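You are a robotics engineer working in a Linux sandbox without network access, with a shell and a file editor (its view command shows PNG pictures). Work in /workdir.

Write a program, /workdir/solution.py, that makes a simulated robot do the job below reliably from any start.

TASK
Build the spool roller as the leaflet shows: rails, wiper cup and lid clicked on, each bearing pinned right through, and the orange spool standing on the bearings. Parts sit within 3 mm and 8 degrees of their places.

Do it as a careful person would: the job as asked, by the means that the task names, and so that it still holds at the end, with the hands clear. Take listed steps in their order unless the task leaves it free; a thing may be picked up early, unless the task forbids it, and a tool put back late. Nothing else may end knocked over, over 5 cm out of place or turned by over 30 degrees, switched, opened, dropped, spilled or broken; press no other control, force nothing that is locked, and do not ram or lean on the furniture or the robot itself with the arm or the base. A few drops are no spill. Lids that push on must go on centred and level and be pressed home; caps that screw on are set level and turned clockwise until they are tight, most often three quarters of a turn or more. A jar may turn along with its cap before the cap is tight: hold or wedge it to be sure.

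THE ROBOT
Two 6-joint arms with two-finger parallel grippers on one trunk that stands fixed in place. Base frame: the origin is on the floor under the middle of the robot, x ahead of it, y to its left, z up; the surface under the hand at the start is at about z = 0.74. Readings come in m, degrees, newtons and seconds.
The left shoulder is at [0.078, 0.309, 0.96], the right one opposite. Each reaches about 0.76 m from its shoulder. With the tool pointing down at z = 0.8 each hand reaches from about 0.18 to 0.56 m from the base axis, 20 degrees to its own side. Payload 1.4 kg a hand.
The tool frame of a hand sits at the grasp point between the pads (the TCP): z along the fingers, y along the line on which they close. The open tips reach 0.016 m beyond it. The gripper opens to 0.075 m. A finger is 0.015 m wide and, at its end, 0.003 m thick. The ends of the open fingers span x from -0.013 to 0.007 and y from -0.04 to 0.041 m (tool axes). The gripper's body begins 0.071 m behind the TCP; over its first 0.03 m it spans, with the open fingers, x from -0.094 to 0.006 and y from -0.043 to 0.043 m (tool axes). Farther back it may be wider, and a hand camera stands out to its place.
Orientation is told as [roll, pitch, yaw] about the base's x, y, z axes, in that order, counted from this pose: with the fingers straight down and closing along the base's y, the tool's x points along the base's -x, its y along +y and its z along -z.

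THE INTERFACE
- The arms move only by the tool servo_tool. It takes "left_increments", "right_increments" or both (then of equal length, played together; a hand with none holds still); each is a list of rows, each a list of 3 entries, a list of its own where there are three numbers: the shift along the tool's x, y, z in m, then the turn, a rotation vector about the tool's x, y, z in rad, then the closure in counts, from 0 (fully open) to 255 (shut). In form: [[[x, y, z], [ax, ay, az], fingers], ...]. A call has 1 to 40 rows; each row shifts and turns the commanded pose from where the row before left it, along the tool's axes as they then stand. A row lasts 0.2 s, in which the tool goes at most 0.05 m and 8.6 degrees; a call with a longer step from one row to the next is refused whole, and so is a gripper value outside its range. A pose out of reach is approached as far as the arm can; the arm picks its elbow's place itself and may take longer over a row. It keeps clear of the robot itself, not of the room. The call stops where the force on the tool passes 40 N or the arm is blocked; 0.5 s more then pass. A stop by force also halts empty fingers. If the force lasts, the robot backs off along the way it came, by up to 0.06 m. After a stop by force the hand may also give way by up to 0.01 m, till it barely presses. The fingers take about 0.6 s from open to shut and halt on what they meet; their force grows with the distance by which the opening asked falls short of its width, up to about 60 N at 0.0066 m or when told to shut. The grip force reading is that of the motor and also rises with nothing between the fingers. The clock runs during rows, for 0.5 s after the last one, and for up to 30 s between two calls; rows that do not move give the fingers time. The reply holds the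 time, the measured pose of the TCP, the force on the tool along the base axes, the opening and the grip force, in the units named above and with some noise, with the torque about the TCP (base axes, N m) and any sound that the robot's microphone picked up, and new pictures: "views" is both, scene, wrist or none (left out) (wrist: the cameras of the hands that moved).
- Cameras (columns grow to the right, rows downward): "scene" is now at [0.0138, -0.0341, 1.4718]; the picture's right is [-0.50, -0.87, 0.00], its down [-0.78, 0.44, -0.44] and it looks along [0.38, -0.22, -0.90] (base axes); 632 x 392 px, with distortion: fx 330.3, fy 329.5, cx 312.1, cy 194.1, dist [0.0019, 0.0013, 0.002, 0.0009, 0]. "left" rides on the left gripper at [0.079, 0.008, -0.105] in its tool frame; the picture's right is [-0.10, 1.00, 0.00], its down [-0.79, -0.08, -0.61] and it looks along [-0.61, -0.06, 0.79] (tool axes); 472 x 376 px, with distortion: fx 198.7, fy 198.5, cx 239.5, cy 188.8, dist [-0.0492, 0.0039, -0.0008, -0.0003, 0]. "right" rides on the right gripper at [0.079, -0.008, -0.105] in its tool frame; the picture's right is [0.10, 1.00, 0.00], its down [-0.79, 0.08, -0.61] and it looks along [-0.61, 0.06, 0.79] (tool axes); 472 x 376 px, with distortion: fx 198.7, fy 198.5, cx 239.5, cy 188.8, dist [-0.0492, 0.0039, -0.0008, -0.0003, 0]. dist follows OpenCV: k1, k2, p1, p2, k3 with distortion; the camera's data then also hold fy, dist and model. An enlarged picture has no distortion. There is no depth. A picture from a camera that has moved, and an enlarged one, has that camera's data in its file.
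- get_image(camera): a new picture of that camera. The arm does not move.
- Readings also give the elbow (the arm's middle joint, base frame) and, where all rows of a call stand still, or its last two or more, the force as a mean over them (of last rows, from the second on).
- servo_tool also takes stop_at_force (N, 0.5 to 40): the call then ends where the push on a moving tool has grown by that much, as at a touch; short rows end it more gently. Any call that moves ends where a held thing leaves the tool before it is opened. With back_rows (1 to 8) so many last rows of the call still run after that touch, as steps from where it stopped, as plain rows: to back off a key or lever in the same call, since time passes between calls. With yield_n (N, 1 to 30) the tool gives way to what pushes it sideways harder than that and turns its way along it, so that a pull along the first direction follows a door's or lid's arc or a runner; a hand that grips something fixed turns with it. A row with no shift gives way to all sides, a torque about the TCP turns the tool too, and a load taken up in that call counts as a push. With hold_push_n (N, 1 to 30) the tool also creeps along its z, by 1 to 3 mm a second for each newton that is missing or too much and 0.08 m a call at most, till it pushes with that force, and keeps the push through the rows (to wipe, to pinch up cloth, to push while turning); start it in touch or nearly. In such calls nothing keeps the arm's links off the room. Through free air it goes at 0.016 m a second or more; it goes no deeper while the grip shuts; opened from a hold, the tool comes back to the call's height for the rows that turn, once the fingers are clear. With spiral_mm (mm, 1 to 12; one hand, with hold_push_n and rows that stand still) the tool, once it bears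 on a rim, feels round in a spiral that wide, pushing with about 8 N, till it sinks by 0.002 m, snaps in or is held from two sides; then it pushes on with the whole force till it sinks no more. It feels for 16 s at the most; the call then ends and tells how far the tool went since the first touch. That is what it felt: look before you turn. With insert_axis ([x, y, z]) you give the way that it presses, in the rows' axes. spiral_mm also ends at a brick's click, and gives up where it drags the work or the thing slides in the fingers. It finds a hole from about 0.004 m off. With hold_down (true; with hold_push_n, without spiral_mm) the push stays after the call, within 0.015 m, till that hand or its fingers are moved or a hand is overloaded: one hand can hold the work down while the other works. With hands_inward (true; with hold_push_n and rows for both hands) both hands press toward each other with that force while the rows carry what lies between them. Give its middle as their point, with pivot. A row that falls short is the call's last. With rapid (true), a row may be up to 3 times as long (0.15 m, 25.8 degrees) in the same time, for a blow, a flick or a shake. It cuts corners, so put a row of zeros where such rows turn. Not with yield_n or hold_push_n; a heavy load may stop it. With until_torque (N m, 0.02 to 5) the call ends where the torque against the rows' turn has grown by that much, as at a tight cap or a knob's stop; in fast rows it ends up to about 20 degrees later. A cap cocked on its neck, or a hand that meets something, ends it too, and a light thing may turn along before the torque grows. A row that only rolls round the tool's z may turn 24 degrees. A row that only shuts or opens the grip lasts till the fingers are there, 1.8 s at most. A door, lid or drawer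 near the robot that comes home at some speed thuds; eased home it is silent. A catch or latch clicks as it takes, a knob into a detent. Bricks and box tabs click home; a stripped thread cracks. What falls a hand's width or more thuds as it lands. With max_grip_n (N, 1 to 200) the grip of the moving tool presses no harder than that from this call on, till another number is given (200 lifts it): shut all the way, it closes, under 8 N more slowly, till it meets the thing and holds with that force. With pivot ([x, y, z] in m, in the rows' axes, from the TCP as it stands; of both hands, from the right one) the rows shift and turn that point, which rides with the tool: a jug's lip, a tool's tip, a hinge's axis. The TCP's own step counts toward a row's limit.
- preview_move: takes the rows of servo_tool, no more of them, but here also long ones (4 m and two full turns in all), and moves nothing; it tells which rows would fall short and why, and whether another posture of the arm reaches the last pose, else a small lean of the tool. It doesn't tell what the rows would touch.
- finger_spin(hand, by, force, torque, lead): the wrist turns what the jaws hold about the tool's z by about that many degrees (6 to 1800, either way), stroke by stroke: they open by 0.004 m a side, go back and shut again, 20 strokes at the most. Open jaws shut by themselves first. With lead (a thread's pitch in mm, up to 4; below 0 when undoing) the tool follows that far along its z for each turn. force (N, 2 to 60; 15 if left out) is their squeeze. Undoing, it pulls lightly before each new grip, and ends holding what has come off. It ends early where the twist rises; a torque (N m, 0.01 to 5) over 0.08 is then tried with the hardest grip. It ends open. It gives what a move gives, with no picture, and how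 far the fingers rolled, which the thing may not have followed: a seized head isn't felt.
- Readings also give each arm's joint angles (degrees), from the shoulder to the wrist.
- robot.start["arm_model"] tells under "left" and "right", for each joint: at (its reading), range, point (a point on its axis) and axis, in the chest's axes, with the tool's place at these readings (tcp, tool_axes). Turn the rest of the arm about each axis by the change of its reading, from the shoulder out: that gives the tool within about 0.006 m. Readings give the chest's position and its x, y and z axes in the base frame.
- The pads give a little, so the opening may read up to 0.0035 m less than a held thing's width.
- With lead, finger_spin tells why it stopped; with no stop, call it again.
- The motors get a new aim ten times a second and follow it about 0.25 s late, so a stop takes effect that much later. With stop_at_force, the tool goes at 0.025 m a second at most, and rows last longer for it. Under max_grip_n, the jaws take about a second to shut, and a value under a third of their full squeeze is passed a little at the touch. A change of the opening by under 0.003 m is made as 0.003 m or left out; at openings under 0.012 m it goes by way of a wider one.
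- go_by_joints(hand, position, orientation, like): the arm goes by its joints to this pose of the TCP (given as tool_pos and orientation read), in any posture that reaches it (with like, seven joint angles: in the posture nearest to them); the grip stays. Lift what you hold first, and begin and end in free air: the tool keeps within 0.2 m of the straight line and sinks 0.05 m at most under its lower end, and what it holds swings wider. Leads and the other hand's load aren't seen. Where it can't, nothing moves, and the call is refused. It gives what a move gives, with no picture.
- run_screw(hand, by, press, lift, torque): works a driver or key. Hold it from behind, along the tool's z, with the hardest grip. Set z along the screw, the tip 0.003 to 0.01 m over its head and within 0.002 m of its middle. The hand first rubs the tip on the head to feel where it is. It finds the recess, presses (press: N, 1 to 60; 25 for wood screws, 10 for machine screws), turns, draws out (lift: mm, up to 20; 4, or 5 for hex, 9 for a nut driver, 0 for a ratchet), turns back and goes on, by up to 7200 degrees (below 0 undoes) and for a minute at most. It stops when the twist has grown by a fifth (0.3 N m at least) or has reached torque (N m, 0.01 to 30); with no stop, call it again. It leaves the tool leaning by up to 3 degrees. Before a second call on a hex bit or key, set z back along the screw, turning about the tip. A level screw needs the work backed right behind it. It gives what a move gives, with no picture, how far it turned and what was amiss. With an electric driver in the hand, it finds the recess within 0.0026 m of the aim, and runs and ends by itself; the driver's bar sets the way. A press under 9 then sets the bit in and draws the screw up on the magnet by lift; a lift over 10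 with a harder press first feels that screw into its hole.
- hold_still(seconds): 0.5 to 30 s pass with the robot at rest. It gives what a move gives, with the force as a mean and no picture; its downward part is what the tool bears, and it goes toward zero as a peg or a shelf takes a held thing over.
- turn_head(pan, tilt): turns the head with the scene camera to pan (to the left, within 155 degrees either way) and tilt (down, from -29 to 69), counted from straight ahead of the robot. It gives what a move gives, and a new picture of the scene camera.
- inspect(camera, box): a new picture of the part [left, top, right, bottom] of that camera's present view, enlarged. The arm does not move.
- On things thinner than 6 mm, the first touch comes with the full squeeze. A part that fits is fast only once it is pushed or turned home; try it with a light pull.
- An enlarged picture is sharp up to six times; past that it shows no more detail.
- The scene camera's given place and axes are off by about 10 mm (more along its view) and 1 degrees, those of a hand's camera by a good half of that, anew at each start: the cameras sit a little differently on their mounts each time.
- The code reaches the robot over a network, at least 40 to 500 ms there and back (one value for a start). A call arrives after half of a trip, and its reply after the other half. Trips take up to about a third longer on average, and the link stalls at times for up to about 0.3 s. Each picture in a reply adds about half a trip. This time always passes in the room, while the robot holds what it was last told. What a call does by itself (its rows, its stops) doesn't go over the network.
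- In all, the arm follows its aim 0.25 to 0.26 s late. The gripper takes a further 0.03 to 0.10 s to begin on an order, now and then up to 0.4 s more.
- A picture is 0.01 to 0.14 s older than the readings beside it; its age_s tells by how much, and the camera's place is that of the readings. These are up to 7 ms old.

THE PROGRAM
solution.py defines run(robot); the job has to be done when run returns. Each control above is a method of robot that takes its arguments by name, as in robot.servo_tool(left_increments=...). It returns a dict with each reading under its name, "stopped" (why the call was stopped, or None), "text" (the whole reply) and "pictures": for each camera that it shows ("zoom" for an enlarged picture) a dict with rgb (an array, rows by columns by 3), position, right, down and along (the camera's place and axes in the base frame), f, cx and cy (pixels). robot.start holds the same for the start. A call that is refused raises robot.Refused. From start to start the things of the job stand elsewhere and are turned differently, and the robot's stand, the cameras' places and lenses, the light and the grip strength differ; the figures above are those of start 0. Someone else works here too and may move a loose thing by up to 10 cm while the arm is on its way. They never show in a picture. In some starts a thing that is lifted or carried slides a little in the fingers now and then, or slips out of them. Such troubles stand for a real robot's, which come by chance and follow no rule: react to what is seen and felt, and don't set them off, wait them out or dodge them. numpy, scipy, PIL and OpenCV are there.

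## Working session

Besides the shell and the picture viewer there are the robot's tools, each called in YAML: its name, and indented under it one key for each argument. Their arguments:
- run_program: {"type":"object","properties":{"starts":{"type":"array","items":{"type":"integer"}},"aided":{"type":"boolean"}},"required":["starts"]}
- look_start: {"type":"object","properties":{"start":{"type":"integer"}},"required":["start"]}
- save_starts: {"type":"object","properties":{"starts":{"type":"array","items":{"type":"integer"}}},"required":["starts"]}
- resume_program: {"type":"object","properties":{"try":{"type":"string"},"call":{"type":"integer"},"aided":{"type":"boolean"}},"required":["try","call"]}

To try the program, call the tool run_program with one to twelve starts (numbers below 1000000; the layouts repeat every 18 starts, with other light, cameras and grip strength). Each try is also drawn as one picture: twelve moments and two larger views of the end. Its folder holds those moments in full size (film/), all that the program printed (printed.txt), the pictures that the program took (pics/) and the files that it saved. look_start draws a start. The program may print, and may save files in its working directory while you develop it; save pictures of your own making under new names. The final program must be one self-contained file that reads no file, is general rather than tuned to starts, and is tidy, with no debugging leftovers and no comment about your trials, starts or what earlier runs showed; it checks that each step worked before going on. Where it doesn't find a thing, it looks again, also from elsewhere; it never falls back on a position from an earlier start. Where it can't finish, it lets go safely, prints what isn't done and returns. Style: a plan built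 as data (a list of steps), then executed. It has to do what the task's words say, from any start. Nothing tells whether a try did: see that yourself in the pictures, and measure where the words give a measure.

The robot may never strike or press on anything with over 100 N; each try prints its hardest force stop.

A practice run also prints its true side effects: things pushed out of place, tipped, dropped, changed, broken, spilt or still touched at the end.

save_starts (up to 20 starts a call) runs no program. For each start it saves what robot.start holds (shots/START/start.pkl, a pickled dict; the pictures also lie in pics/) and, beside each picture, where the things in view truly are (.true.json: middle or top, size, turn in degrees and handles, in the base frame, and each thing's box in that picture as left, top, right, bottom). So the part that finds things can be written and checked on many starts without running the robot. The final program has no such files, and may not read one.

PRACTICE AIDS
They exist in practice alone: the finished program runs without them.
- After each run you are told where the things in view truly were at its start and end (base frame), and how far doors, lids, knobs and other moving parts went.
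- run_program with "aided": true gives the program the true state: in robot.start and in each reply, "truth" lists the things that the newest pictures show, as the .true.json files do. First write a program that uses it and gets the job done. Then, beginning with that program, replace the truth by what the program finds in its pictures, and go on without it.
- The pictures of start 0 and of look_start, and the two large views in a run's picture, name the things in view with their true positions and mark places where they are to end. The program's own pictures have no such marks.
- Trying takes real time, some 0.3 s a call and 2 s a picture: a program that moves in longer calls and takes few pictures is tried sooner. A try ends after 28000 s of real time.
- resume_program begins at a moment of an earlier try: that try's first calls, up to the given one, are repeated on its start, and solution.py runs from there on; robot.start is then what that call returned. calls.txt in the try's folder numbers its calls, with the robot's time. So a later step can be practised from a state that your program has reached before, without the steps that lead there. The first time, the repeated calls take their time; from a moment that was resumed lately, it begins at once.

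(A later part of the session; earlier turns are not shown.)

run_program:
  starts: [258,269,270,272,274,275,279,280,283,284,285,286]

```text
start 258: the program ran to its end; ended at 1001 s after 607 calls; force stops 0; side effects: none; picture: runs/034_start258/film.png
truly, at the start (base frame, m): ball bearing middle [0.385, 0.04, 0.758], turned 0.0 degrees; white axle pin middle [0.403, 0.11, 0.759], turned 0.0 degrees; ball bearing middle [0.449, 0.04, 0.758], turned 0.0 degrees; white axle pin middle [0.451, 0.11, 0.759], turned 180.0 degrees; ball bearing middle [0.513, 0.04, 0.758], turned 0.0 degrees; white axle pin middle [0.499, 0.11, 0.759], turned 180.0 degrees; ball bearing middle [0.577, 0.04, 0.758], turned 0.0 degrees; white axle pin middle [0.547, 0.11, 0.759], turned 0.0 degrees; yellow felt plug middle [0.584, -0.024, 0.753], turned 133.0 degrees; orange filament spool middle [0.495, -0.35, 0.816], turned -85.0 degrees; blue rail middle [0.393, -0.194, 0.758], turned -95.0 degrees; blue rail middle [0.46, -0.272, 0.758], turned -74.0 degrees; green wiper cup middle [0.288, 0.056, 0.754], turned 55.0 degrees; green wiper lid middle [0.355, -0.077, 0.752], turned -58.0 degrees; roller base middle [0.482, -0.11, 0.75], turned -90.0 degrees; blue whistle middle [0.407, 0.363, 0.748], turned -10.0 degrees
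truly, at the end (base frame, m): ball bearing middle [0.547, -0.091, 0.778], turned -2.0 degrees; white axle pin middle [0.547, -0.086, 0.779], turned 180.0 degrees; ball bearing middle [0.463, -0.09, 0.778], turned 180.0 degrees; white axle pin middle [0.463, -0.085, 0.779], turned 179.0 degrees; ball bearing middle [0.547, -0.131, 0.778], turned -1.0 degrees; white axle pin middle [0.547, -0.136, 0.779], turned -180.0 degrees; ball bearing middle [0.462, -0.131, 0.778], turned -180.0 degrees; white axle pin middle [0.462, -0.136, 0.779], turned -180.0 degrees; orange filament spool middle [0.505, -0.11, 0.852], turned 1.0 degrees; blue rail middle [0.505, -0.09, 0.77], turned -90.0 degrees; blue rail middle [0.505, -0.131, 0.77], turned -90.0 degrees; green wiper cup middle [0.411, -0.11, 0.766], turned 0.0 degrees; green wiper lid middle [0.411, -0.11, 0.786], turned -71.0 degrees; blue whistle middle [0.407, 0.363, 0.748], turned -10.0 degrees; white toy box right lid wing middle [0.388, 0.557, 0.741], turned to 0.0 degrees (shut 90.0, open 0.0); white toy box lid flap middle [0.49, 0.47, 0.741], turned to 0.0 degrees (shut 90.0, open 0.0)
truly, parts that move: white toy box right lid wing turns from 90 (shut) to 0 (open) degrees: 0 at the start, 0 to 0 on the way, 0 at the end; white toy box lid flap turns from 90 (shut) to 0 (open) degrees: 0 at the start, 0 to 0 on the way, 0 at the end
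The spool roller is built.

start 269: the program ran to its end; ended at 1034 s after 566 calls; force stops 0; side effects: none; picture: runs/034_start269/film.png
truly, at the start (base frame, m): ball bearing middle [0.385, 0.14, 0.758], turned 0.0 degrees; white axle pin middle [0.403, 0.21, 0.759], turned 0.0 degrees; ball bearing middle [0.449, 0.14, 0.758], turned 0.0 degrees; white axle pin middle [0.451, 0.21, 0.759], turned 180.0 degrees; ball bearing middle [0.513, 0.14, 0.758], turned 0.0 degrees; white axle pin middle [0.499, 0.21, 0.759], turned 180.0 degrees; ball bearing middle [0.577, 0.14, 0.758], turned 0.0 degrees; white axle pin middle [0.547, 0.21, 0.759], turned 0.0 degrees; yellow felt plug middle [0.614, -0.025, 0.753], turned -84.0 degrees; orange filament spool middle [0.495, -0.25, 0.816], turned -85.0 degrees; blue rail middle [0.462, -0.09, 0.758], turned -89.0 degrees; blue rail middle [0.533, -0.167, 0.758], turned -69.0 degrees; green wiper cup middle [0.415, 0.085, 0.754], turned 33.0 degrees; green wiper lid middle [0.316, 0.058, 0.752], turned 136.0 degrees; blue whistle middle [0.407, 0.463, 0.748], turned -10.0 degrees; roller base middle [0.482, -0.01, 0.75], turned -90.0 degrees
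truly, at the end (base frame, m): ball bearing middle [0.548, 0.01, 0.778], turned -1.0 degrees; white axle pin middle [0.548, 0.015, 0.779], turned 179.0 degrees; ball bearing middle [0.463, 0.011, 0.778], turned -1.0 degrees; white axle pin middle [0.463, 0.016, 0.779], turned 180.0 degrees; ball bearing middle [0.548, -0.031, 0.778], turned -170.0 degrees; white axle pin middle [0.547, -0.036, 0.779], turned 0.0 degrees; ball bearing middle [0.463, -0.03, 0.778], turned 0.0 degrees; white axle pin middle [0.463, -0.035, 0.779], turned 179.0 degrees; yellow felt plug middle [0.411, -0.011, 0.777], turned -70.0 degrees; orange filament spool middle [0.505, -0.009, 0.852], turned -1.0 degrees; blue rail middle [0.505, 0.01, 0.77], turned -91.0 degrees; blue rail middle [0.505, -0.031, 0.77], turned -90.0 degrees; green wiper cup middle [0.411, -0.01, 0.766], turned 1.0 degrees; green wiper lid middle [0.411, -0.01, 0.786], turned 132.0 degrees; blue whistle middle [0.407, 0.463, 0.748], turned -10.0 degrees; white toy box right lid wing middle [0.388, 0.657, 0.741], turned to 0.0 degrees (shut 90.0, open 0.0)
truly, parts that move: white toy box right lid wing turns from 90 (shut) to 0 (open) degrees: 0 at the start, 0 to 0 on the way, 0 at the end
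wiper cup: the cup is not where it was
The spool roller is built.

start 270: the program ran to its end; ended at 896 s after 587 calls; force stops 0; side effects: none; picture: runs/034_start270/film.png
truly, at the start (base frame, m): ball bearing middle [0.385, 0.04, 0.758], turned 0.0 degrees; white axle pin middle [0.403, 0.11, 0.759], turned 0.0 degrees; ball bearing middle [0.449, 0.04, 0.758], turned 0.0 degrees; white axle pin middle [0.451, 0.11, 0.759], turned 180.0 degrees; ball bearing middle [0.513, 0.04, 0.758], turned 0.0 degrees; white axle pin middle [0.499, 0.11, 0.759], turned 180.0 degrees; ball bearing middle [0.577, 0.04, 0.758], turned 0.0 degrees; white axle pin middle [0.547, 0.11, 0.759], turned 0.0 degrees; yellow felt plug middle [0.287, 0.056, 0.753], turned 147.0 degrees; orange filament spool middle [0.495, -0.35, 0.816], turned -85.0 degrees; blue rail middle [0.417, -0.205, 0.758], turned -95.0 degrees; blue rail middle [0.486, -0.28, 0.758], turned -68.0 degrees; green wiper cup middle [0.329, -0.106, 0.754], turned -105.0 degrees; green wiper lid middle [0.303, -0.193, 0.752], turned -178.0 degrees; blue whistle middle [0.407, 0.363, 0.748], turned -10.0 degrees; white toy box right lid wing middle [0.388, 0.557, 0.741], turned to 0.0 degrees (shut 90.0, open 0.0)
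truly, at the end (base frame, m): ball bearing middle [0.547, -0.091, 0.778], turned 0.0 degrees; white axle pin middle [0.547, -0.085, 0.779], turned 180.0 degrees; ball bearing middle [0.463, -0.091, 0.778], turned 179.0 degrees; white axle pin middle [0.463, -0.085, 0.779], turned 180.0 degrees; ball bearing middle [0.547, -0.131, 0.778], turned 0.0 degrees; white axle pin middle [0.547, -0.136, 0.779], turned 180.0 degrees; ball bearing middle [0.462, -0.132, 0.778], turned 180.0 degrees; white axle pin middle [0.463, -0.136, 0.779], turned 180.0 degrees; yellow felt plug middle [0.411, -0.109, 0.777], turned 121.0 degrees; orange filament spool middle [0.505, -0.111, 0.852], turned 0.0 degrees; blue rail middle [0.505, -0.09, 0.77], turned -90.0 degrees; blue rail middle [0.505, -0.131, 0.77], turned -90.0 degrees; green wiper cup middle [0.411, -0.11, 0.766], turned 179.0 degrees; green wiper lid middle [0.411, -0.11, 0.786], turned -179.0 degrees; blue whistle middle [0.407, 0.363, 0.748], turned -10.0 degrees; white toy box right lid wing middle [0.388, 0.557, 0.741], turned to 0.0 degrees (shut 90.0, open 0.0)
truly, parts that move: white toy box right lid wing turns from 90 (shut) to 0 (open) degrees: 0 at the start, 0 to 0 on the way, 0 at the end
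The spool roller is built.

start 272: the program ran to its end; ended at 975 s after 642 calls; force stops 0; side effects: none; picture: runs/034_start272/film.png
truly, at the start (base frame, m): ball bearing middle [0.435, 0.09, 0.758], turned 0.0 degrees; white axle pin middle [0.453, 0.16, 0.759], turned 0.0 degrees; ball bearing middle [0.499, 0.09, 0.758], turned 0.0 degrees; white axle pin middle [0.501, 0.16, 0.759], turned 180.0 degrees; ball bearing middle [0.563, 0.09, 0.758], turned 0.0 degrees; white axle pin middle [0.549, 0.16, 0.759], turned 180.0 degrees; ball bearing middle [0.627, 0.09, 0.758], turned 0.0 degrees; white axle pin middle [0.597, 0.16, 0.759], turned 0.0 degrees; yellow felt plug middle [0.621, 0.031, 0.753], turned 33.0 degrees; orange filament spool middle [0.545, -0.3, 0.816], turned -85.0 degrees; blue rail middle [0.454, -0.135, 0.758], turned -99.0 degrees; blue rail middle [0.578, -0.233, 0.758], turned -98.0 degrees; green wiper cup middle [0.38, -0.031, 0.754], turned -29.0 degrees; green wiper lid middle [0.348, -0.174, 0.752], turned 180.0 degrees; white toy box right lid wing middle [0.438, 0.607, 0.741], turned to 0.0 degrees (shut 90.0, open 0.0); blue whistle middle [0.457, 0.413, 0.748], turned -10.0 degrees
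truly, at the end (base frame, m): ball bearing middle [0.597, -0.039, 0.778], turned 0.0 degrees; white axle pin middle [0.597, -0.034, 0.779], turned -180.0 degrees; ball bearing middle [0.512, -0.04, 0.778], turned -1.0 degrees; white axle pin middle [0.513, -0.034, 0.779], turned 180.0 degrees; ball bearing middle [0.597, -0.079, 0.778], turned 1.0 degrees; white axle pin middle [0.597, -0.084, 0.779], turned -179.0 degrees; ball bearing middle [0.513, -0.08, 0.778], turned -179.0 degrees; white axle pin middle [0.513, -0.085, 0.779], turned -179.0 degrees; yellow felt plug middle [0.461, -0.059, 0.777], turned 18.0 degrees; orange filament spool middle [0.555, -0.059, 0.852], turned 0.0 degrees; blue rail middle [0.555, -0.039, 0.77], turned -90.0 degrees; blue rail middle [0.555, -0.08, 0.77], turned -89.0 degrees; green wiper cup middle [0.461, -0.06, 0.766], turned 0.0 degrees; green wiper lid middle [0.461, -0.06, 0.786], turned -175.0 degrees; blue whistle middle [0.457, 0.413, 0.748], turned -10.0 degrees; white toy box right lid wing middle [0.438, 0.607, 0.741], turned to 0.0 degrees (shut 90.0, open 0.0)
truly, parts that move: white toy box right lid wing turns from 90 (shut) to 0 (open) degrees: 0 at the start, 0 to 0 on the way, 0 at the end
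The spool roller is built.

start 274: the program ran to its end; ended at 998 s after 602 calls; force stops 0; side effects: none; picture: runs/034_start274/film.png
truly, at the start (base frame, m): ball bearing middle [0.435, 0.19, 0.758], turned 0.0 degrees; white axle pin middle [0.453, 0.26, 0.759], turned 0.0 degrees; ball bearing middle [0.499, 0.19, 0.758], turned 0.0 degrees; white axle pin middle [0.501, 0.26, 0.759], turned 180.0 degrees; ball bearing middle [0.563, 0.19, 0.758], turned 0.0 degrees; white axle pin middle [0.549, 0.26, 0.759], turned 180.0 degrees; ball bearing middle [0.627, 0.19, 0.758], turned 0.0 degrees; white axle pin middle [0.597, 0.26, 0.759], turned 0.0 degrees; yellow felt plug middle [0.378, 0.146, 0.753], turned -63.0 degrees; orange filament spool middle [0.545, -0.2, 0.816], turned -85.0 degrees; blue rail middle [0.55, -0.042, 0.758], turned -73.0 degrees; blue rail middle [0.497, -0.131, 0.758], turned -76.0 degrees; green wiper cup middle [0.392, 0.244, 0.754], turned -120.0 degrees; green wiper lid middle [0.384, -0.008, 0.752], turned -90.0 degrees; roller base middle [0.532, 0.04, 0.75], turned -90.0 degrees; blue whistle middle [0.457, 0.513, 0.748], turned -10.0 degrees
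truly, at the end (base frame, m): ball bearing middle [0.597, 0.059, 0.778], turned 0.0 degrees; white axle pin middle [0.597, 0.064, 0.779], turned 180.0 degrees; ball bearing middle [0.513, 0.06, 0.778], turned 0.0 degrees; white axle pin middle [0.513, 0.065, 0.779], turned 180.0 degrees; ball bearing middle [0.598, 0.02, 0.778], turned 1.0 degrees; white axle pin middle [0.598, 0.015, 0.779], turned -179.0 degrees; ball bearing middle [0.513, 0.018, 0.778], turned 170.0 degrees; white axle pin middle [0.513, 0.013, 0.779], turned -179.0 degrees; yellow felt plug middle [0.461, 0.038, 0.777], turned -68.0 degrees; orange filament spool middle [0.555, 0.038, 0.852], turned 0.0 degrees; blue rail middle [0.555, 0.06, 0.77], turned -91.0 degrees; blue rail middle [0.555, 0.019, 0.77], turned -89.0 degrees; green wiper cup middle [0.461, 0.039, 0.766], turned -180.0 degrees; green wiper lid middle [0.461, 0.039, 0.786], turned -80.0 degrees; blue whistle middle [0.457, 0.513, 0.748], turned -10.0 degrees; yellow boat middle [0.567, 0.52, 0.75], turned 8.0 degrees
The spool roller is built.

start 275: the program ran to its end; ended at 1124 s after 650 calls; force stops 0; side effects: none; picture: runs/034_start275/film.png
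truly, at the start (base frame, m): ball bearing middle [0.285, 0.14, 0.758], turned 0.0 degrees; white axle pin middle [0.303, 0.21, 0.759], turned 0.0 degrees; ball bearing middle [0.349, 0.14, 0.758], turned 0.0 degrees; white axle pin middle [0.351, 0.21, 0.759], turned 180.0 degrees; ball bearing middle [0.413, 0.14, 0.758], turned 0.0 degrees; white axle pin middle [0.399, 0.21, 0.759], turned 180.0 degrees; ball bearing middle [0.477, 0.14, 0.758], turned 0.0 degrees; white axle pin middle [0.447, 0.21, 0.759], turned 0.0 degrees; yellow felt plug middle [0.442, 0.271, 0.753], turned -69.0 degrees; orange filament spool middle [0.395, -0.25, 0.816], turned -85.0 degrees; blue rail middle [0.375, -0.108, 0.758], turned -97.0 degrees; blue rail middle [0.287, -0.175, 0.758], turned -107.0 degrees; green wiper cup middle [0.232, 0.207, 0.754], turned 17.0 degrees; green wiper lid middle [0.195, -0.059, 0.752], turned -1.0 degrees; roller base middle [0.382, -0.01, 0.75], turned -90.0 degrees; blue whistle middle [0.307, 0.463, 0.748], turned -10.0 degrees
truly, at the end (base frame, m): ball bearing middle [0.448, -0.03, 0.778], turned 0.0 degrees; white axle pin middle [0.448, 0.015, 0.779], turned 180.0 degrees; ball bearing middle [0.363, 0.011, 0.778], turned -1.0 degrees; white axle pin middle [0.363, 0.016, 0.779], turned -1.0 degrees; ball bearing middle [0.448, 0.01, 0.778], turned -1.0 degrees; white axle pin middle [0.448, -0.035, 0.779], turned -180.0 degrees; ball bearing middle [0.363, -0.03, 0.778], turned 175.0 degrees; white axle pin middle [0.363, -0.036, 0.779], turned -180.0 degrees; yellow felt plug middle [0.311, -0.009, 0.777], turned -113.0 degrees; orange filament spool middle [0.405, -0.011, 0.852], turned -1.0 degrees; blue rail middle [0.405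, 0.01, 0.77], turned -90.0 degrees; blue rail middle [0.405, -0.031, 0.77], turned -90.0 degrees; green wiper cup middle [0.311, -0.01, 0.766], turned 0.0 degrees; green wiper lid middle [0.311, -0.01, 0.786], turned 19.0 degrees; blue whistle middle [0.307, 0.463, 0.748], turned -10.0 degrees; yellow boat middle [0.417, 0.47, 0.75], turned 8.0 degrees
The spool roller is built.

start 279: the program ran to its end; ended at 950 s after 570 calls; force stops 0; side effects: none; picture: runs/034_start279/film.png
truly, at the start (base frame, m): ball bearing middle [0.335, 0.19, 0.758], turned 0.0 degrees; white axle pin middle [0.353, 0.26, 0.759], turned 0.0 degrees; ball bearing middle [0.399, 0.19, 0.758], turned 0.0 degrees; white axle pin middle [0.401, 0.26, 0.759], turned 180.0 degrees; ball bearing middle [0.463, 0.19, 0.758], turned 0.0 degrees; white axle pin middle [0.449, 0.26, 0.759], turned 180.0 degrees; ball bearing middle [0.527, 0.19, 0.758], turned 0.0 degrees; white axle pin middle [0.497, 0.26, 0.759], turned 0.0 degrees; yellow felt plug middle [0.451, 0.116, 0.753], turned 53.0 degrees; orange filament spool middle [0.445, -0.2, 0.816], turned -85.0 degrees; blue rail middle [0.424, -0.062, 0.758], turned -87.0 degrees; blue rail middle [0.424, -0.12, 0.758], turned -104.0 degrees; green wiper cup middle [0.269, 0.132, 0.754], turned 158.0 degrees; green wiper lid middle [0.256, -0.128, 0.752], turned 15.0 degrees; roller base middle [0.432, 0.04, 0.75], turned -90.0 degrees; blue whistle middle [0.357, 0.513, 0.748], turned -10.0 degrees
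truly, at the end (base frame, m): ball bearing middle [0.497, 0.06, 0.778], turned 1.0 degrees; white axle pin middle [0.497, 0.066, 0.779], turned 0.0 degrees; ball bearing middle [0.413, 0.06, 0.778], turned -179.0 degrees; white axle pin middle [0.413, 0.065, 0.779], turned 0.0 degrees; ball bearing middle [0.497, 0.02, 0.778], turned 3.0 degrees; white axle pin middle [0.497, 0.014, 0.779], turned 0.0 degrees; ball bearing middle [0.412, 0.02, 0.778], turned 0.0 degrees; white axle pin middle [0.413, 0.014, 0.779], turned 180.0 degrees; yellow felt plug middle [0.36, 0.04, 0.777], turned 38.0 degrees; orange filament spool middle [0.455, 0.039, 0.852], turned 0.0 degrees; blue rail middle [0.455, 0.06, 0.77], turned -90.0 degrees; blue rail middle [0.455, 0.019, 0.77], turned -90.0 degrees; green wiper cup middle [0.361, 0.04, 0.766], turned -180.0 degrees; green wiper lid middle [0.361, 0.04, 0.786], turned 4.0 degrees; blue whistle middle [0.357, 0.513, 0.748], turned -10.0 degrees; yellow boat middle [0.467, 0.52, 0.75], turned 8.0 degrees
The spool roller is built.

start 280: the program ran to its end; ended at 1112 s after 649 calls; force stops 0; side effects: none; picture: runs/034_start280/film.png
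truly, at the start (base frame, m): ball bearing middle [0.435, 0.09, 0.758], turned 0.0 degrees; white axle pin middle [0.453, 0.16, 0.759], turned 0.0 degrees; ball bearing middle [0.499, 0.09, 0.758], turned 0.0 degrees; white axle pin middle [0.501, 0.16, 0.759], turned 180.0 degrees; ball bearing middle [0.563, 0.09, 0.758], turned 0.0 degrees; white axle pin middle [0.549, 0.16, 0.759], turned 180.0 degrees; ball bearing middle [0.627, 0.09, 0.758], turned 0.0 degrees; white axle pin middle [0.597, 0.16, 0.759], turned 0.0 degrees; yellow felt plug middle [0.396, -0.22, 0.753], turned 106.0 degrees; orange filament spool middle [0.545, -0.3, 0.816], turned -85.0 degrees; blue rail middle [0.46, -0.149, 0.75], turned 72.0 degrees; blue rail middle [0.533, -0.236, 0.758], turned -95.0 degrees; green wiper cup middle [0.436, 0.035, 0.754], turned -105.0 degrees; green wiper lid middle [0.333, -0.091, 0.752], turned 36.0 degrees; white toy box right lid wing middle [0.438, 0.607, 0.741], turned to 0.0 degrees (shut 90.0, open 0.0); blue whistle middle [0.457, 0.413, 0.748], turned -10.0 degrees
truly, at the end (base frame, m): ball bearing middle [0.597, -0.04, 0.778], turned 0.0 degrees; white axle pin middle [0.597, -0.035, 0.779], turned 180.0 degrees; ball bearing middle [0.512, -0.04, 0.778], turned -1.0 degrees; white axle pin middle [0.513, -0.035, 0.779], turned 180.0 degrees; ball bearing middle [0.597, -0.08, 0.778], turned 1.0 degrees; white axle pin middle [0.597, -0.085, 0.779], turned -179.0 degrees; ball bearing middle [0.512, -0.081, 0.778], turned -177.0 degrees; white axle pin middle [0.513, -0.086, 0.779], turned -180.0 degrees; orange filament spool middle [0.555, -0.061, 0.852], turned 0.0 degrees; blue rail middle [0.555, -0.081, 0.77], turned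 90.0 degrees; blue rail middle [0.555, -0.04, 0.77], turned -90.0 degrees; green wiper cup middle [0.461, -0.061, 0.766], turned -89.0 degrees; green wiper lid middle [0.461, -0.061, 0.786], turned 26.0 degrees; blue whistle middle [0.457, 0.413, 0.748], turned -10.0 degrees; white toy box right lid wing middle [0.438, 0.607, 0.741], turned to 0.0 degrees (shut 90.0, open 0.0); white toy box lid flap middle [0.54, 0.52, 0.741], turned to 0.0 degrees (shut 90.0, open 0.0)
truly, parts that move: white toy box right lid wing turns from 90 (shut) to 0 (open) degrees: 0 at the start, 0 to 0 on the way, 0 at the end; white toy box lid flap turns from 90 (shut) to 0 (open) degrees: 0 at the start, 0 to 0 on the way, 0 at the end
right rail: the rail is not where it was
far left bearing: the bearing is not where it was
The spool roller is built.

start 283: the program ran to its end; ended at 986 s after 578 calls; force stops 0; side effects: none; picture: runs/034_start283/film.png
truly, at the start (base frame, m): ball bearing middle [0.435, 0.19, 0.758], turned 0.0 degrees; white axle pin middle [0.453, 0.26, 0.759], turned 0.0 degrees; ball bearing middle [0.499, 0.19, 0.758], turned 0.0 degrees; white axle pin middle [0.501, 0.26, 0.759], turned 180.0 degrees; ball bearing middle [0.563, 0.19, 0.758], turned 0.0 degrees; white axle pin middle [0.549, 0.26, 0.759], turned 180.0 degrees; ball bearing middle [0.627, 0.19, 0.758], turned 0.0 degrees; white axle pin middle [0.597, 0.26, 0.759], turned 0.0 degrees; yellow felt plug middle [0.461, 0.396, 0.753], turned 1.0 degrees; orange filament spool middle [0.545, -0.2, 0.816], turned -85.0 degrees; blue rail middle [0.501, -0.031, 0.758], turned -91.0 degrees; blue rail middle [0.527, -0.113, 0.758], turned -100.0 degrees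; green wiper cup middle [0.405, 0.141, 0.754], turned -118.0 degrees; green wiper lid middle [0.422, -0.106, 0.752], turned -61.0 degrees; blue whistle middle [0.457, 0.513, 0.748], turned -10.0 degrees; roller base middle [0.532, 0.04, 0.75], turned -90.0 degrees
truly, at the end (base frame, m): ball bearing middle [0.598, 0.059, 0.778], turned -2.0 degrees; white axle pin middle [0.598, 0.064, 0.779], turned 179.0 degrees; ball bearing middle [0.513, 0.06, 0.778], turned -1.0 degrees; white axle pin middle [0.513, 0.065, 0.779], turned 179.0 degrees; ball bearing middle [0.598, 0.018, 0.778], turned -1.0 degrees; white axle pin middle [0.597, 0.014, 0.779], turned 180.0 degrees; ball bearing middle [0.512, 0.019, 0.778], turned 0.0 degrees; white axle pin middle [0.513, 0.014, 0.779], turned 180.0 degrees; yellow felt plug middle [0.461, 0.04, 0.777], turned -44.0 degrees; orange filament spool middle [0.555, 0.041, 0.852], turned -1.0 degrees; blue rail middle [0.555, 0.06, 0.77], turned -91.0 degrees; blue rail middle [0.555, 0.019, 0.77], turned -90.0 degrees; green wiper cup middle [0.461, 0.039, 0.766], turned -91.0 degrees; green wiper lid middle [0.461, 0.039, 0.786], turned -46.0 degrees; blue whistle middle [0.457, 0.513, 0.748], turned -10.0 degrees; white toy box right lid wing middle [0.438, 0.707, 0.741], turned to 0.0 degrees (shut 90.0, open 0.0)
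truly, parts that move: white toy box right lid wing turns from 90 (shut) to 0 (open) degrees: 0 at the start, 0 to 0 on the way, 0 at the end
The spool roller is built.

start 284: the program ran to its end; ended at 1016 s after 566 calls; force stops 0; side effects: none; picture: runs/034_start284/film.png
truly, at the start (base frame, m): ball bearing middle [0.335, 0.19, 0.758], turned 0.0 degrees; white axle pin middle [0.353, 0.26, 0.759], turned 0.0 degrees; ball bearing middle [0.399, 0.19, 0.758], turned 0.0 degrees; white axle pin middle [0.401, 0.26, 0.759], turned 180.0 degrees; ball bearing middle [0.463, 0.19, 0.758], turned 0.0 degrees; white axle pin middle [0.449, 0.26, 0.759], turned 180.0 degrees; ball bearing middle [0.527, 0.19, 0.758], turned 0.0 degrees; white axle pin middle [0.497, 0.26, 0.759], turned 0.0 degrees; yellow felt plug middle [0.333, 0.131, 0.753], turned 61.0 degrees; orange filament spool middle [0.445, -0.2, 0.816], turned -85.0 degrees; blue rail middle [0.45, -0.033, 0.758], turned -84.0 degrees; blue rail middle [0.444, -0.102, 0.758], turned -99.0 degrees; green wiper cup middle [0.279, 0.158, 0.754], turned 68.0 degrees; green wiper lid middle [0.325, -0.082, 0.752], turned -90.0 degrees; roller base middle [0.432, 0.04, 0.75], turned -90.0 degrees; blue whistle middle [0.357, 0.513, 0.748], turned -10.0 degrees
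truly, at the end (base frame, m): ball bearing middle [0.413, 0.06, 0.778], turned 166.0 degrees; white axle pin middle [0.497, 0.065, 0.779], turned 180.0 degrees; ball bearing middle [0.497, 0.06, 0.778], turned 0.0 degrees; white axle pin middle [0.413, 0.065, 0.779], turned -1.0 degrees; ball bearing middle [0.497, 0.019, 0.778], turned 0.0 degrees; white axle pin middle [0.497, 0.014, 0.779], turned 180.0 degrees; ball bearing middle [0.413, 0.02, 0.778], turned 147.0 degrees; white axle pin middle [0.413, 0.015, 0.779], turned 180.0 degrees; yellow felt plug middle [0.361, 0.039, 0.777], turned 51.0 degrees; orange filament spool middle [0.455, 0.038, 0.852], turned 0.0 degrees; blue rail middle [0.455, 0.06, 0.77], turned -90.0 degrees; blue rail middle [0.455, 0.019, 0.77], turned -90.0 degrees; green wiper cup middle [0.361, 0.04, 0.766], turned 90.0 degrees; green wiper lid middle [0.361, 0.04, 0.786], turned -80.0 degrees; blue whistle middle [0.357, 0.513, 0.748], turned -10.0 degrees; yellow boat middle [0.467, 0.52, 0.75], turned 8.0 degrees
wiper cup: the fingers did not get the cup
The spool roller is built.

start 285: the program ran to its end; ended at 1054 s after 600 calls; force stops 0; side effects: none; picture: runs/034_start285/film.png
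truly, at the start (base frame, m): ball bearing middle [0.385, 0.14, 0.758], turned 0.0 degrees; white axle pin middle [0.403, 0.21, 0.759], turned 0.0 degrees; ball bearing middle [0.449, 0.14, 0.758], turned 0.0 degrees; white axle pin middle [0.451, 0.21, 0.759], turned 180.0 degrees; ball bearing middle [0.513, 0.14, 0.758], turned 0.0 degrees; white axle pin middle [0.499, 0.21, 0.759], turned 180.0 degrees; ball bearing middle [0.577, 0.14, 0.758], turned 0.0 degrees; white axle pin middle [0.547, 0.21, 0.759], turned 0.0 degrees; yellow felt plug middle [0.35, -0.038, 0.753], turned -177.0 degrees; orange filament spool middle [0.495, -0.25, 0.816], turned -85.0 degrees; blue rail middle [0.401, -0.094, 0.758], turned -104.0 degrees; blue rail middle [0.489, -0.171, 0.758], turned -86.0 degrees; green wiper cup middle [0.396, 0.078, 0.754], turned 50.0 degrees; green wiper lid middle [0.334, 0.064, 0.752], turned 39.0 degrees; roller base middle [0.482, -0.01, 0.75], turned -90.0 degrees; blue whistle middle [0.407, 0.463, 0.748], turned -10.0 degrees
truly, at the end (base frame, m): ball bearing middle [0.547, 0.011, 0.778], turned 0.0 degrees; white axle pin middle [0.547, 0.016, 0.779], turned 180.0 degrees; ball bearing middle [0.462, 0.011, 0.778], turned 0.0 degrees; white axle pin middle [0.462, 0.016, 0.779], turned 180.0 degrees; ball bearing middle [0.547, -0.03, 0.778], turned 0.0 degrees; white axle pin middle [0.547, -0.036, 0.779], turned 180.0 degrees; ball bearing middle [0.462, -0.031, 0.778], turned -179.0 degrees; white axle pin middle [0.462, -0.035, 0.779], turned 180.0 degrees; yellow felt plug middle [0.411, -0.01, 0.777], turned 178.0 degrees; orange filament spool middle [0.504, -0.009, 0.852], turned 0.0 degrees; blue rail middle [0.504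, 0.01, 0.77], turned -90.0 degrees; blue rail middle [0.504, -0.031, 0.77], turned -90.0 degrees; green wiper cup middle [0.41, -0.01, 0.766], turned -1.0 degrees; green wiper lid middle [0.41, -0.01, 0.786], turned 26.0 degrees; blue whistle middle [0.407, 0.463, 0.748], turned -10.0 degrees; white toy box right lid wing middle [0.388, 0.657, 0.741], turned to 0.0 degrees (shut 90.0, open 0.0)
truly, parts that move: white toy box right lid wing turns from 90 (shut) to 0 (open) degrees: 0 at the start, 0 to 0 on the way, 0 at the end
The spool roller is built.

start 286: the program ran to its end; ended at 1001 s after 563 calls; force stops 0; side effects: none; picture: runs/034_start286/film.png
truly, at the start (base frame, m): ball bearing middle [0.335, 0.19, 0.758], turned 0.0 degrees; white axle pin middle [0.353, 0.26, 0.759], turned 0.0 degrees; ball bearing middle [0.399, 0.19, 0.758], turned 0.0 degrees; white axle pin middle [0.401, 0.26, 0.759], turned 180.0 degrees; ball bearing middle [0.463, 0.19, 0.758], turned 0.0 degrees; white axle pin middle [0.449, 0.26, 0.759], turned 180.0 degrees; ball bearing middle [0.527, 0.19, 0.758], turned 0.0 degrees; white axle pin middle [0.497, 0.26, 0.759], turned 0.0 degrees; yellow felt plug middle [0.306, 0.094, 0.753], turned 27.0 degrees; orange filament spool middle [0.445, -0.2, 0.816], turned -85.0 degrees; blue rail middle [0.382, -0.043, 0.758], turned -93.0 degrees; blue rail middle [0.435, -0.105, 0.758], turned -97.0 degrees; green wiper cup middle [0.277, 0.042, 0.754], turned -122.0 degrees; green wiper lid middle [0.304, -0.089, 0.752], turned 88.0 degrees; roller base middle [0.432, 0.04, 0.75], turned -90.0 degrees; blue whistle middle [0.357, 0.513, 0.748], turned -10.0 degrees
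truly, at the end (base frame, m): ball bearing middle [0.413, 0.06, 0.778], turned -1.0 degrees; white axle pin middle [0.498, 0.065, 0.779], turned 180.0 degrees; ball bearing middle [0.498, 0.06, 0.778], turned -3.0 degrees; white axle pin middle [0.413, 0.066, 0.779], turned 180.0 degrees; ball bearing middle [0.497, 0.019, 0.778], turned 0.0 degrees; white axle pin middle [0.413, 0.015, 0.779], turned 180.0 degrees; ball bearing middle [0.413, 0.02, 0.778], turned -179.0 degrees; white axle pin middle [0.497, 0.014, 0.779], turned 180.0 degrees; yellow felt plug middle [0.361, 0.041, 0.777], turned 28.0 degrees; orange filament spool middle [0.455, 0.041, 0.852], turned 0.0 degrees; blue rail middle [0.455, 0.06, 0.77], turned -90.0 degrees; blue rail middle [0.455, 0.019, 0.77], turned -90.0 degrees; green wiper cup middle [0.361, 0.04, 0.766], turned -90.0 degrees; green wiper lid middle [0.361, 0.04, 0.786], turned 103.0 degrees; blue whistle middle [0.357, 0.513, 0.748], turned -10.0 degrees; yellow boat middle [0.467, 0.52, 0.75], turned 8.0 degrees
The spool roller is built.
```

```bash
cd /workdir
for d in runs/034_*; do echo "== $d"; grep -hE "TROUBLE|END|press again|held up|heard.*(pop|thud)|seated\? (felt|spool|wiper)" $d/log.txt | cut -c1-150; done
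```

```text
== runs/034_start258
   !! 477.5 None ['heard: pop']
  seated? wiper cup match 0.82 [-0.42  0.17  1.08]
  seated? felt plug match 0.75 [-0.14  0.68  0.2 ]
  seated? wiper lid match 0.84 [-0.89 -0.38  1.  ]
  seated? spool match 0.87 [ 0.11  0.84 -0.84]
END 0 left; t 1000.7 calls 607 cpu 67 strains [3.1  6.12 8.17 9.14]
== runs/034_start269
   !! 441.2 None ['heard: pop']
TROUBLE wiper cup the cup is not where it was
  seated? wiper cup match 0.74 [-0.29 -0.32  1.12]
  seated? felt plug match 0.80 [ 0.65 -0.46  0.46]
  seated? wiper lid match 0.85 [-0.78  0.08  0.74]
  seated? spool match 0.84 [ 0.09  0.84 -0.93]
END 0 left; t 1034.4 calls 566 cpu 77 strains [ 2.99  4.75  8.14 10.  ]
== runs/034_start270
  seated? wiper cup match 0.76 [-0.14  0.24  1.06]
  seated? felt plug match 0.80 [-0.01  0.65  0.15]
  seated? wiper lid match 0.80 [-0.56 -0.19  0.59]
  seated? spool match 0.78 [ 0.11 -0.51 -1.18]
END 0 left; t 896.2 calls 587 cpu 69 strains [3.13 5.5  7.39 8.48]
== runs/034_start272
  seated? wiper cup match 0.72 [-0.24  0.23  0.94]
  seated? felt plug match 0.80 [0.82 0.5  0.27]
  seated? wiper lid match 0.87 [-0.98 -0.67  0.97]
  seated? spool match 0.79 [ 0.22  0.5  -0.81]
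END 0 left; t 975.0 calls 642 cpu 68 strains [ 3.09  5.75  7.94 11.92]
== runs/034_start274
  press again left rail True
   !! 431.1 None ['heard: pop']
   !! 644.7 None ['heard: pop']
  seated? wiper cup match 0.75 [-0.44 -0.01  0.95]
  seated? felt plug match 0.70 [-0.24 -0.4   0.2 ]
  seated? wiper lid match 0.87 [-0.89  0.54  0.44]
  seated? spool match 0.87 [ 0.43 -0.76 -0.87]
END 0 left; t 998.4 calls 602 cpu 76 strains [ 3.74  6.41  9.47 10.45]
== runs/034_start275
   !! 437.1 stopped in row 2 (left hand): the held thing left the tool; the commanded pose is now the measured one ['heard: pop', 'stopped in row 2 (l
   held up [ -5.59   2.17 -18.94]
  seated? wiper cup match 0.69 [-0.08 -0.15  0.35]
  seated? felt plug match 0.69 [ 0.13  0.57 -0.23]
  seated? wiper lid match 0.85 [-0.76 -0.77  1.05]
  seated? spool match 0.86 [ 0.09 -0.62 -0.89]
END 0 left; t 1123.8 calls 650 cpu 130 strains [ 2.72  4.73  6.92 19.87]
== runs/034_start279
  seated? wiper cup match 0.77 [-0.31  0.14  1.12]
  seated? felt plug match 0.75 [-0.32 -0.29 -0.15]
  seated? wiper lid match 0.87 [-0.58 -1.25  0.8 ]
  seated? spool match 0.86 [ 0.28 -0.51 -0.93]
END 0 left; t 949.8 calls 570 cpu 77 strains [3.28 5.67 6.91 7.64]
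== runs/034_start280
TROUBLE right rail the rail is not where it was
  press again right rail True
TROUBLE far left bearing the bearing is not where it was
   !! 606.1 None ['heard: pop']
  seated? wiper cup match 0.74 [-0.33 -0.14  0.85]
  seated? felt plug match 0.76 [-0.57 -0.22 -0.45]
  seated? wiper lid match 0.85 [-0.93 -0.82  0.96]
  seated? spool match 0.82 [ 0.21 -0.53 -0.86]
END 0 left; t 1111.9 calls 649 cpu 99 strains [2.89 5.66 7.8  8.84]
== runs/034_start283
   !! 379.7 None ['heard: pop']
  seated? wiper cup match 0.64 [ 0.42 -0.61  0.75]
  seated? felt plug match 0.66 [ 0.47 -0.21  0.11]
  seated? wiper lid match 0.86 [-0.67 -1.2   0.13]
  seated? spool match 0.81 [ 0.37  1.57 -0.91]
END 0 left; t 985.8 calls 578 cpu 74 strains [2.7  4.91 6.68 8.14]
== runs/034_start284
TROUBLE wiper cup the fingers did not get the cup
  seated? wiper cup match 0.79 [-0.55 -0.08  1.18]
  seated? felt plug match 0.71 [-0.59 -0.49 -0.11]
  seated? wiper lid match 0.84 [-0.65 -1.18  0.82]
  seated? spool match 0.77 [ 0.22 -1.61 -1.2 ]
END 0 left; t 1015.8 calls 566 cpu 80 strains [2.94 4.86 6.15 9.56]
== runs/034_start285
  seated? wiper cup match 0.75 [-0.09  0.19  0.87]
  seated? felt plug match 0.64 [ 0.06 -0.53 -0.14]
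  seated? wiper lid match 0.88 [-0.77 -1.17  1.05]
  seated? spool match 0.79 [ 0.32  0.64 -0.96]
END 0 left; t 1054.0 calls 600 cpu 71 strains [3.28 5.94 7.66 9.86]
== runs/034_start286
  seated? wiper cup match 0.61 [ 0.1  -0.12  0.03]
  seated? felt plug match 0.71 [-0.27  0.26 -0.14]
  seated? wiper lid match 0.81 [-0.47  0.28  0.27]
  seated? spool match 0.77 [ 0.43  1.13 -1.14]
END 0 left; t 1001.0 calls 563 cpu 73 strains [2.53 4.73 6.57 9.07]
```

View /workdir/runs/034_start280/film.png

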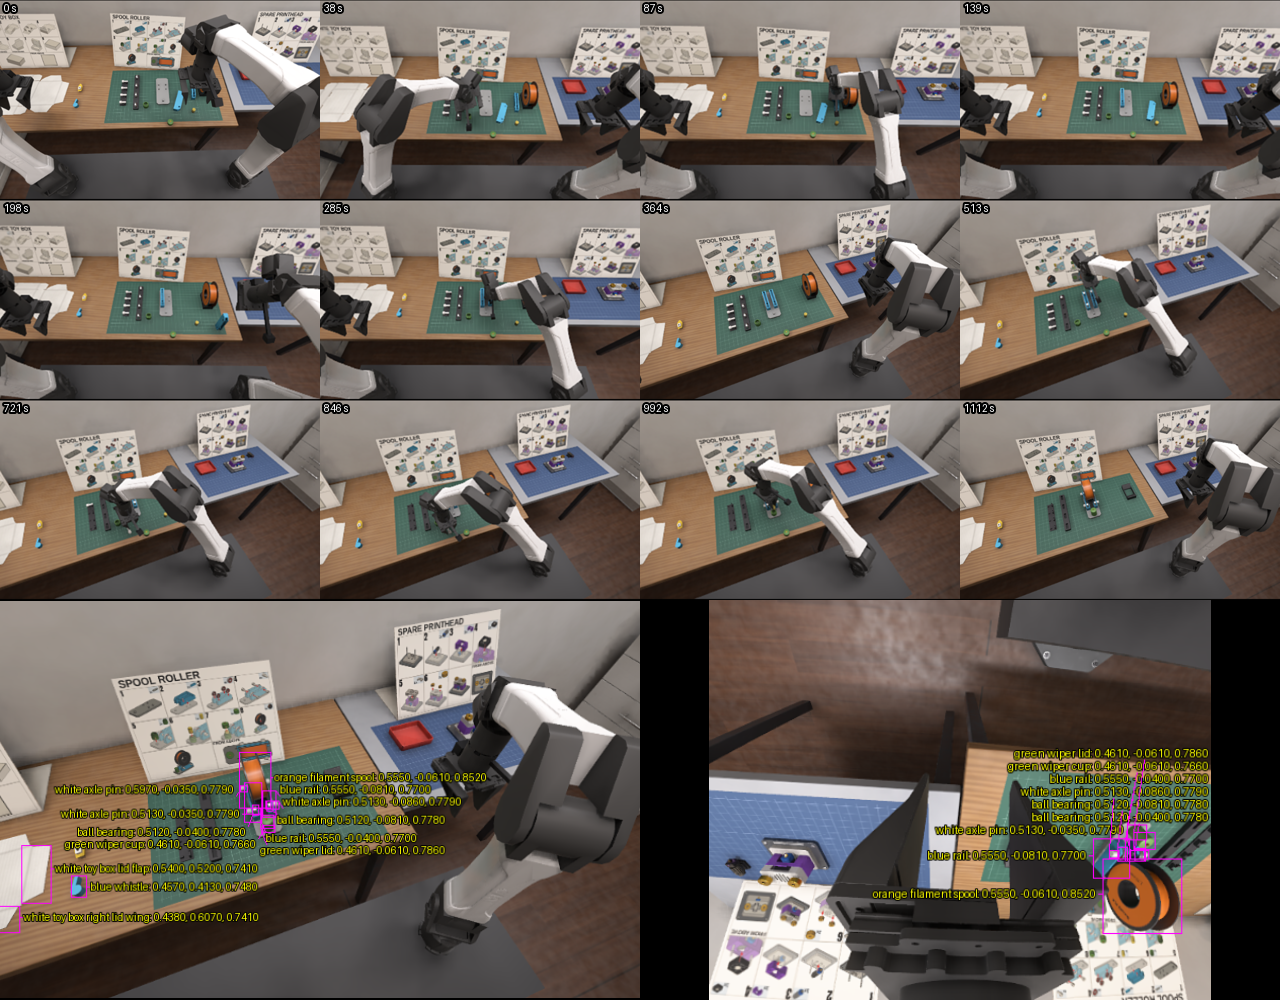

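```bash
cd /workdir && cat src/dbg.py | head -60; for d in runs/034_*; do echo "== $d: $(grep -hE '!!|^== |^##' $d/log.txt | sed -E 's/ *!! //; s/None//; s/heard: //g' | cut -c1-50 | tr -d "[]'" | tr '\n' ';' | cut -c1-700)"; done
```

```text
import pickle, os, time
np.set_printoptions(precision=2, suppress=True, linewidth=200)
DBG = dict(out=None, n=0, views=[], moves=[], calls=0, tag='', t=0, fits=0, truth=None, strains=[])
def log(*a):
    if DBG['out'] is None: DBG['out'] = open('log.txt', 'w')
    print(*a, file=DBG['out'], flush=True)
def log_reply(arm, reply):
    DBG['t'] = reply['time_s']; DBG['last'] = {k: v for k, v in reply.items() if k != 'pictures'}
    DBG['moves'].append((arm.side, arm.aim.copy(), arm.q.copy(), reply[arm.side + '_ft_force'], arm.gap, DBG['tag']))
    extra = [l for l in reply['text'].split('\n') if l and not l.startswith(('left_', 'right_', 'left joints', 'right joints', 'chest', 'head', 'time_s', 'truth', 'stops so far'))]
    if extra or reply['stopped']: log('   !!', reply['time_s'], reply['stopped'], extra)
def keep_view(view, arm, reply):
    DBG['n'] += 1; view.n = DBG['n']; DBG['fits'] = 0
    if reply.get('truth'): DBG['truth'] = reply['truth']
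    os.makedirs('v', exist_ok=True)
    side = getattr(arm, 'side', 'head')
    pickle.dump(dict(picture=reply['pictures']['zoom'], T=view.T.copy(), side=side, tag=DBG['tag'], tool=getattr(arm, 'pose', None), gap=getattr(arm, 'gap', None), truth=reply.get('truth')), open('v/%03d.pkl' % view.n, 'wb'))
    log('  view', view.n, side, DBG['tag'], 't', DBG['t'], 'call', DBG['calls'])
def overlay(view, bodies, others, im=None, colour=(0, 0, 255)):
    im = view.rgb[..., ::-1].copy() if im is None else im
    for a in view.pixels(visible_edges(view, bodies, others, 5)[0]): cv2.circle(im, tuple(np.round(a * 16).astype(int)), 8, colour, -1, cv2.LINE_AA, 4)
    return im
SHAPES = {}
def shape_id(s):
    if id(s) not in SHAPES:
        SHAPES[id(s)] = (len(SHAPES), s); pickle.dump(s.__dict__, open('v/shape%d.pkl' % SHAPES[id(s)][0], 'wb'))
    return SHAPES[id(s)][0]
def show_fit(view, bodies, others, frame, best, doubt):
    log('   fit match %.2f n %d surprise %.1f' % (best.match, best.count, best.surprise), untwist(inv(frame) @ best.change @ frame) / spread(1, 1))
    if not hasattr(view, 'n'): return
    view.drawn = overlay(view, [(s, best.change @ T) for s, T in bodies], others, getattr(view, 'drawn', None), [(0, 0, 255), (255, 0, 255), (0, 255, 255)][DBG['fits'] % 3])
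    pickle.dump(dict(T=view.T, bodies=[(shape_id(s), T) for s, T in bodies], others=[(shape_id(s), T) for s, T in others], frame=frame, doubt=doubt, change=best.change, match=best.match), open('v/%03d_fit%d.pkl' % (view.n, DBG['fits']), 'wb'))
    DBG['fits'] += 1
    cv2.imwrite('v/%03d.png' % view.n, view.drawn)
def save_view(view): cv2.imwrite('v/%03d.png' % view.n, getattr(view, 'drawn', view.rgb[..., ::-1]))
class Counted:
    def __init__(s, robot): s.robot = robot; s.start = robot.start; s.Refused = robot.Refused
    def __getattr__(s, name):
        if name in ('robot',) or name.startswith('__'): raise AttributeError(name)
        f = getattr(s.robot, name)
        def call(**kw):
            DBG['calls'] += 1
            return f(**kw)
        return call
    def __getstate__(s): return {}
def checkpoint(job, name):
    DBG['tag'] = name; log('==', name, 't', DBG['t'], 'call', DBG['calls'])
def keep_head(view):
    DBG['n'] += 1; os.makedirs('v', exist_ok=True); cv2.imwrite('v/%03d_head.png' % DBG['n'], view.rgb[..., ::-1]); log('  head view', DBG['n'])
== runs/034_start258: == left rail t 0 call 0;119.6  snap;== right rail t 123.9 call 61;159.3  snap;== far left bearing t 163.6 call 91;== near left bearing t 197.8 call 117;== far right bearing t 245.6 call 152;== near right bearing t 284.2 call 182;== far left pin t 315.6 call 206;== near left pin t 402.9 call 253;477.5  pop;484.7  snap;== far right pin t 486.2 call 302;== near right pin t 657.3 call 408;== wiper cup t 789.1 call 474;850.4  snap;== felt plug t 854.7 call 510;== wiper lid t 901.0 call 540;944.1  snap;== spool t 948.4 call 575;
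== runs/034_start269: == left rail t 0 call 0;124.4  snap;== right rail t 129.0 call 62;184.1  snap;== far left bearing t 188.6 call 105;== near left bearing t 242.5 call 130;== far right bearing t 274.3 call 155;== near right bearing t 302.2 call 176;== far left pin t 340.8 call 206;441.2  pop;449.0  snap;== near left pin t 450.5 call 268;== far right pin t 512.7 call 312;== near right pin t 617.9 call 367;== wiper cup t 732.8 call 427;== wiper cup t 753.5 call 432;841.1  snap;== felt plug t 845.6 call 475;== wiper lid t 906.3 call 502;973.1  snap;== spool t 977.6 call 539;
== runs/034_start270: == left rail t 0 call 0;114.1  snap;== right rail t 118.1 call 70;150.0  snap;== far left bearing t 154.5 call 100;== near left bearing t 197.6 call 137;== far right bearing t 230.3 call 164;== near right bearing t 259.6 call 187;== far left pin t 290.4 call 214;== near left pin t 381.8 call 266;== far right pin t 469.8 call 321;== near right pin t 594.9 call 399;== wiper cup t 702.9 call 458;760.7  snap;== felt plug t 764.7 call 495;== wiper lid t 805.6 call 523;844.3  snap;== spool t 848.3 call 557;
== runs/034_start272: == left rail t 0 call 0;99.7  snap;== right rail t 103.6 call 59;140.3  snap;== far left bearing t 144.3 call 96;== near left bearing t 191.3 call 122;== far right bearing t 261.4 call 179;== near right bearing t 287.0 call 201;== far left pin t 324.9 call 230;== near left pin t 405.4 call 287;== far right pin t 468.7 call 336;== near right pin t 569.0 call 398;== wiper cup t 688.4 call 471;744.1  snap;== felt plug t 748.1 call 505;== wiper lid t 871.8 call 576;932.0  snap;== spool t 936.0 call 618;
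== runs/034_start274: == left rail t 0 call 0;120.2 stopped in row 2 (right hand): the arm was b;157.9  snap;== right rail t 162.1 call 77;216.6  snap;== far left bearing t 221.6 call 113;== near left bearing t 270.8 call 141;== far right bearing t 297.3 call 165;== near right bearing t 325.6 call 190;== far left pin t 364.2 call 219;431.1  pop;432.2  snap;== near left pin t 433.7 call 265;== far right pin t 493.2 call 314;644.7  pop;646.0  snap;== near right pin t 647.4 call 402;== wiper cup t 774.7 call 475;858.2  snap;== felt plug t 862.4 call 517;== wiper lid t 900.7 call 540;938.6  snap;== spool t 942.8 call 574;
== runs/034_start275: == left rail t 0 call 0;134.8  snap;== right rail t 138.9 call 70;201.5  snap;== far left bearing t 206.0 call 109;== near left bearing t 256.8 call 144;== far right bearing t 291.8 call 168;== near right bearing t 331.8 call 193;== far left pin t 362.8 call 217;437.1 stopped in row 2 (left hand): the held thing;444.1  snap;== near left pin t 445.6 call 270;== far right pin t 518.1 call 321;== near right pin t 635.1 call 386;== wiper cup t 756.7 call 452;888.6  snap;== felt plug t 892.8 call 509;== wiper lid t 937.6 call 538;1064.4  snap;== spool t 1068.5 call 619;
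== runs/034_start279: == left rail t 0 call 0;130.1  snap;== right rail t 134.3 call 66;186.7  snap;== far left bearing t 190.9 call 99;== near left bearing t 241.6 call 128;== far right bearing t 268.4 call 149;== near right bearing t 298.1 call 172;== far left pin t 338.1 call 202;== near left pin t 410.6 call 249;== far right pin t 476.0 call 298;== near right pin t 588.8 call 366;== wiper cup t 708.6 call 433;797.7  snap;== felt plug t 801.7 call 475;== wiper lid t 838.6 call 504;893.4  snap;== spool t 897.6 call 538;
== runs/034_start280: == left rail t 0 call 0;112.3  snap;== right rail t 117.0 call 61;== right rail t 129.3 call 65;298.6 stopped in row 2 (right hand): the arm was b;327.9  snap;== far left bearing t 332.9 call 172;== far left bearing t 338.6 call 175;== near left bearing t 422.0 call 231;== far right bearing t 466.8 call 260;== near right bearing t 513.3 call 284;== far left pin t 555.4 call 309;606.1  pop;613.2  snap;== near left pin t 614.7 call 349;== far right pin t 670.6 call 387;== near right pin t 779.6 call 450;== wiper cup t 911.6 call 527;967.2  snap;== felt plug t 971.3 call 562;== wiper lid t 1017.2 call 588;1056.5  snap;== spool t 1060.6 call 619;
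== runs/034_start283: == left rail t 0 call 0;109.0  snap;== right rail t 113.4 call 59;164.4  snap;== far left bearing t 169.5 call 88;== near left bearing t 216.4 call 112;== far right bearing t 246.5 call 136;== near right bearing t 279.8 call 162;== far left pin t 317.1 call 189;379.7  pop;382.1  snap;== near left pin t 383.6 call 235;== far right pin t 452.3 call 281;== near right pin t 596.3 call 366;== wiper cup t 714.9 call 426;795.5  snap;== felt plug t 800.2 call 462;== wiper lid t 845.2 call 490;922.0  snap;== spool t 926.3 call 542;
== runs/034_start284: == left rail t 0 call 0;120.0  snap;== right rail t 124.1 call 57;177.2  snap;== far left bearing t 181.5 call 90;== near left bearing t 232.3 call 117;== far right bearing t 265.0 call 138;== near right bearing t 299.7 call 162;== far left pin t 332.6 call 188;== near left pin t 414.2 call 240;== far right pin t 482.3 call 285;== near right pin t 609.7 call 354;== wiper cup t 732.1 call 421;== wiper cup t 764.5 call 432;854.0  snap;== felt plug t 858.4 call 475;== wiper lid t 898.9 call 503;952.5  snap;== spool t 956.9 call 534;
== runs/034_start285: == left rail t 0 call 0;132.5  snap;== right rail t 137.8 call 63;186.0  snap;== far left bearing t 190.5 call 93;== near left bearing t 245.8 call 123;== far right bearing t 277.3 call 148;== near right bearing t 310.6 call 174;== far left pin t 344.3 call 199;== near left pin t 419.9 call 242;== far right pin t 486.1 call 291;== near right pin t 600.0 call 356;== wiper cup t 717.1 call 419;805.8  snap;== felt plug t 810.2 call 460;== wiper lid t 863.6 call 489;902.2  snap;== spool t 906.7 call 524;
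== runs/034_start286: == left rail t 0 call 0;135.6  snap;== right rail t 140.0 call 67;191.7  snap;== far left bearing t 196.2 call 99;== near left bearing t 245.2 call 123;== far right bearing t 288.4 call 150;== near right bearing t 318.6 call 171;== far left pin t 355.0 call 200;== near left pin t 427.4 call 244;== far right pin t 503.2 call 294;== near right pin t 622.6 call 356;== wiper cup t 752.1 call 424;843.8  snap;== felt plug t 848.2 call 463;== wiper lid t 885.2 call 489;930.0  snap;== spool t 934.5 call 528;
```

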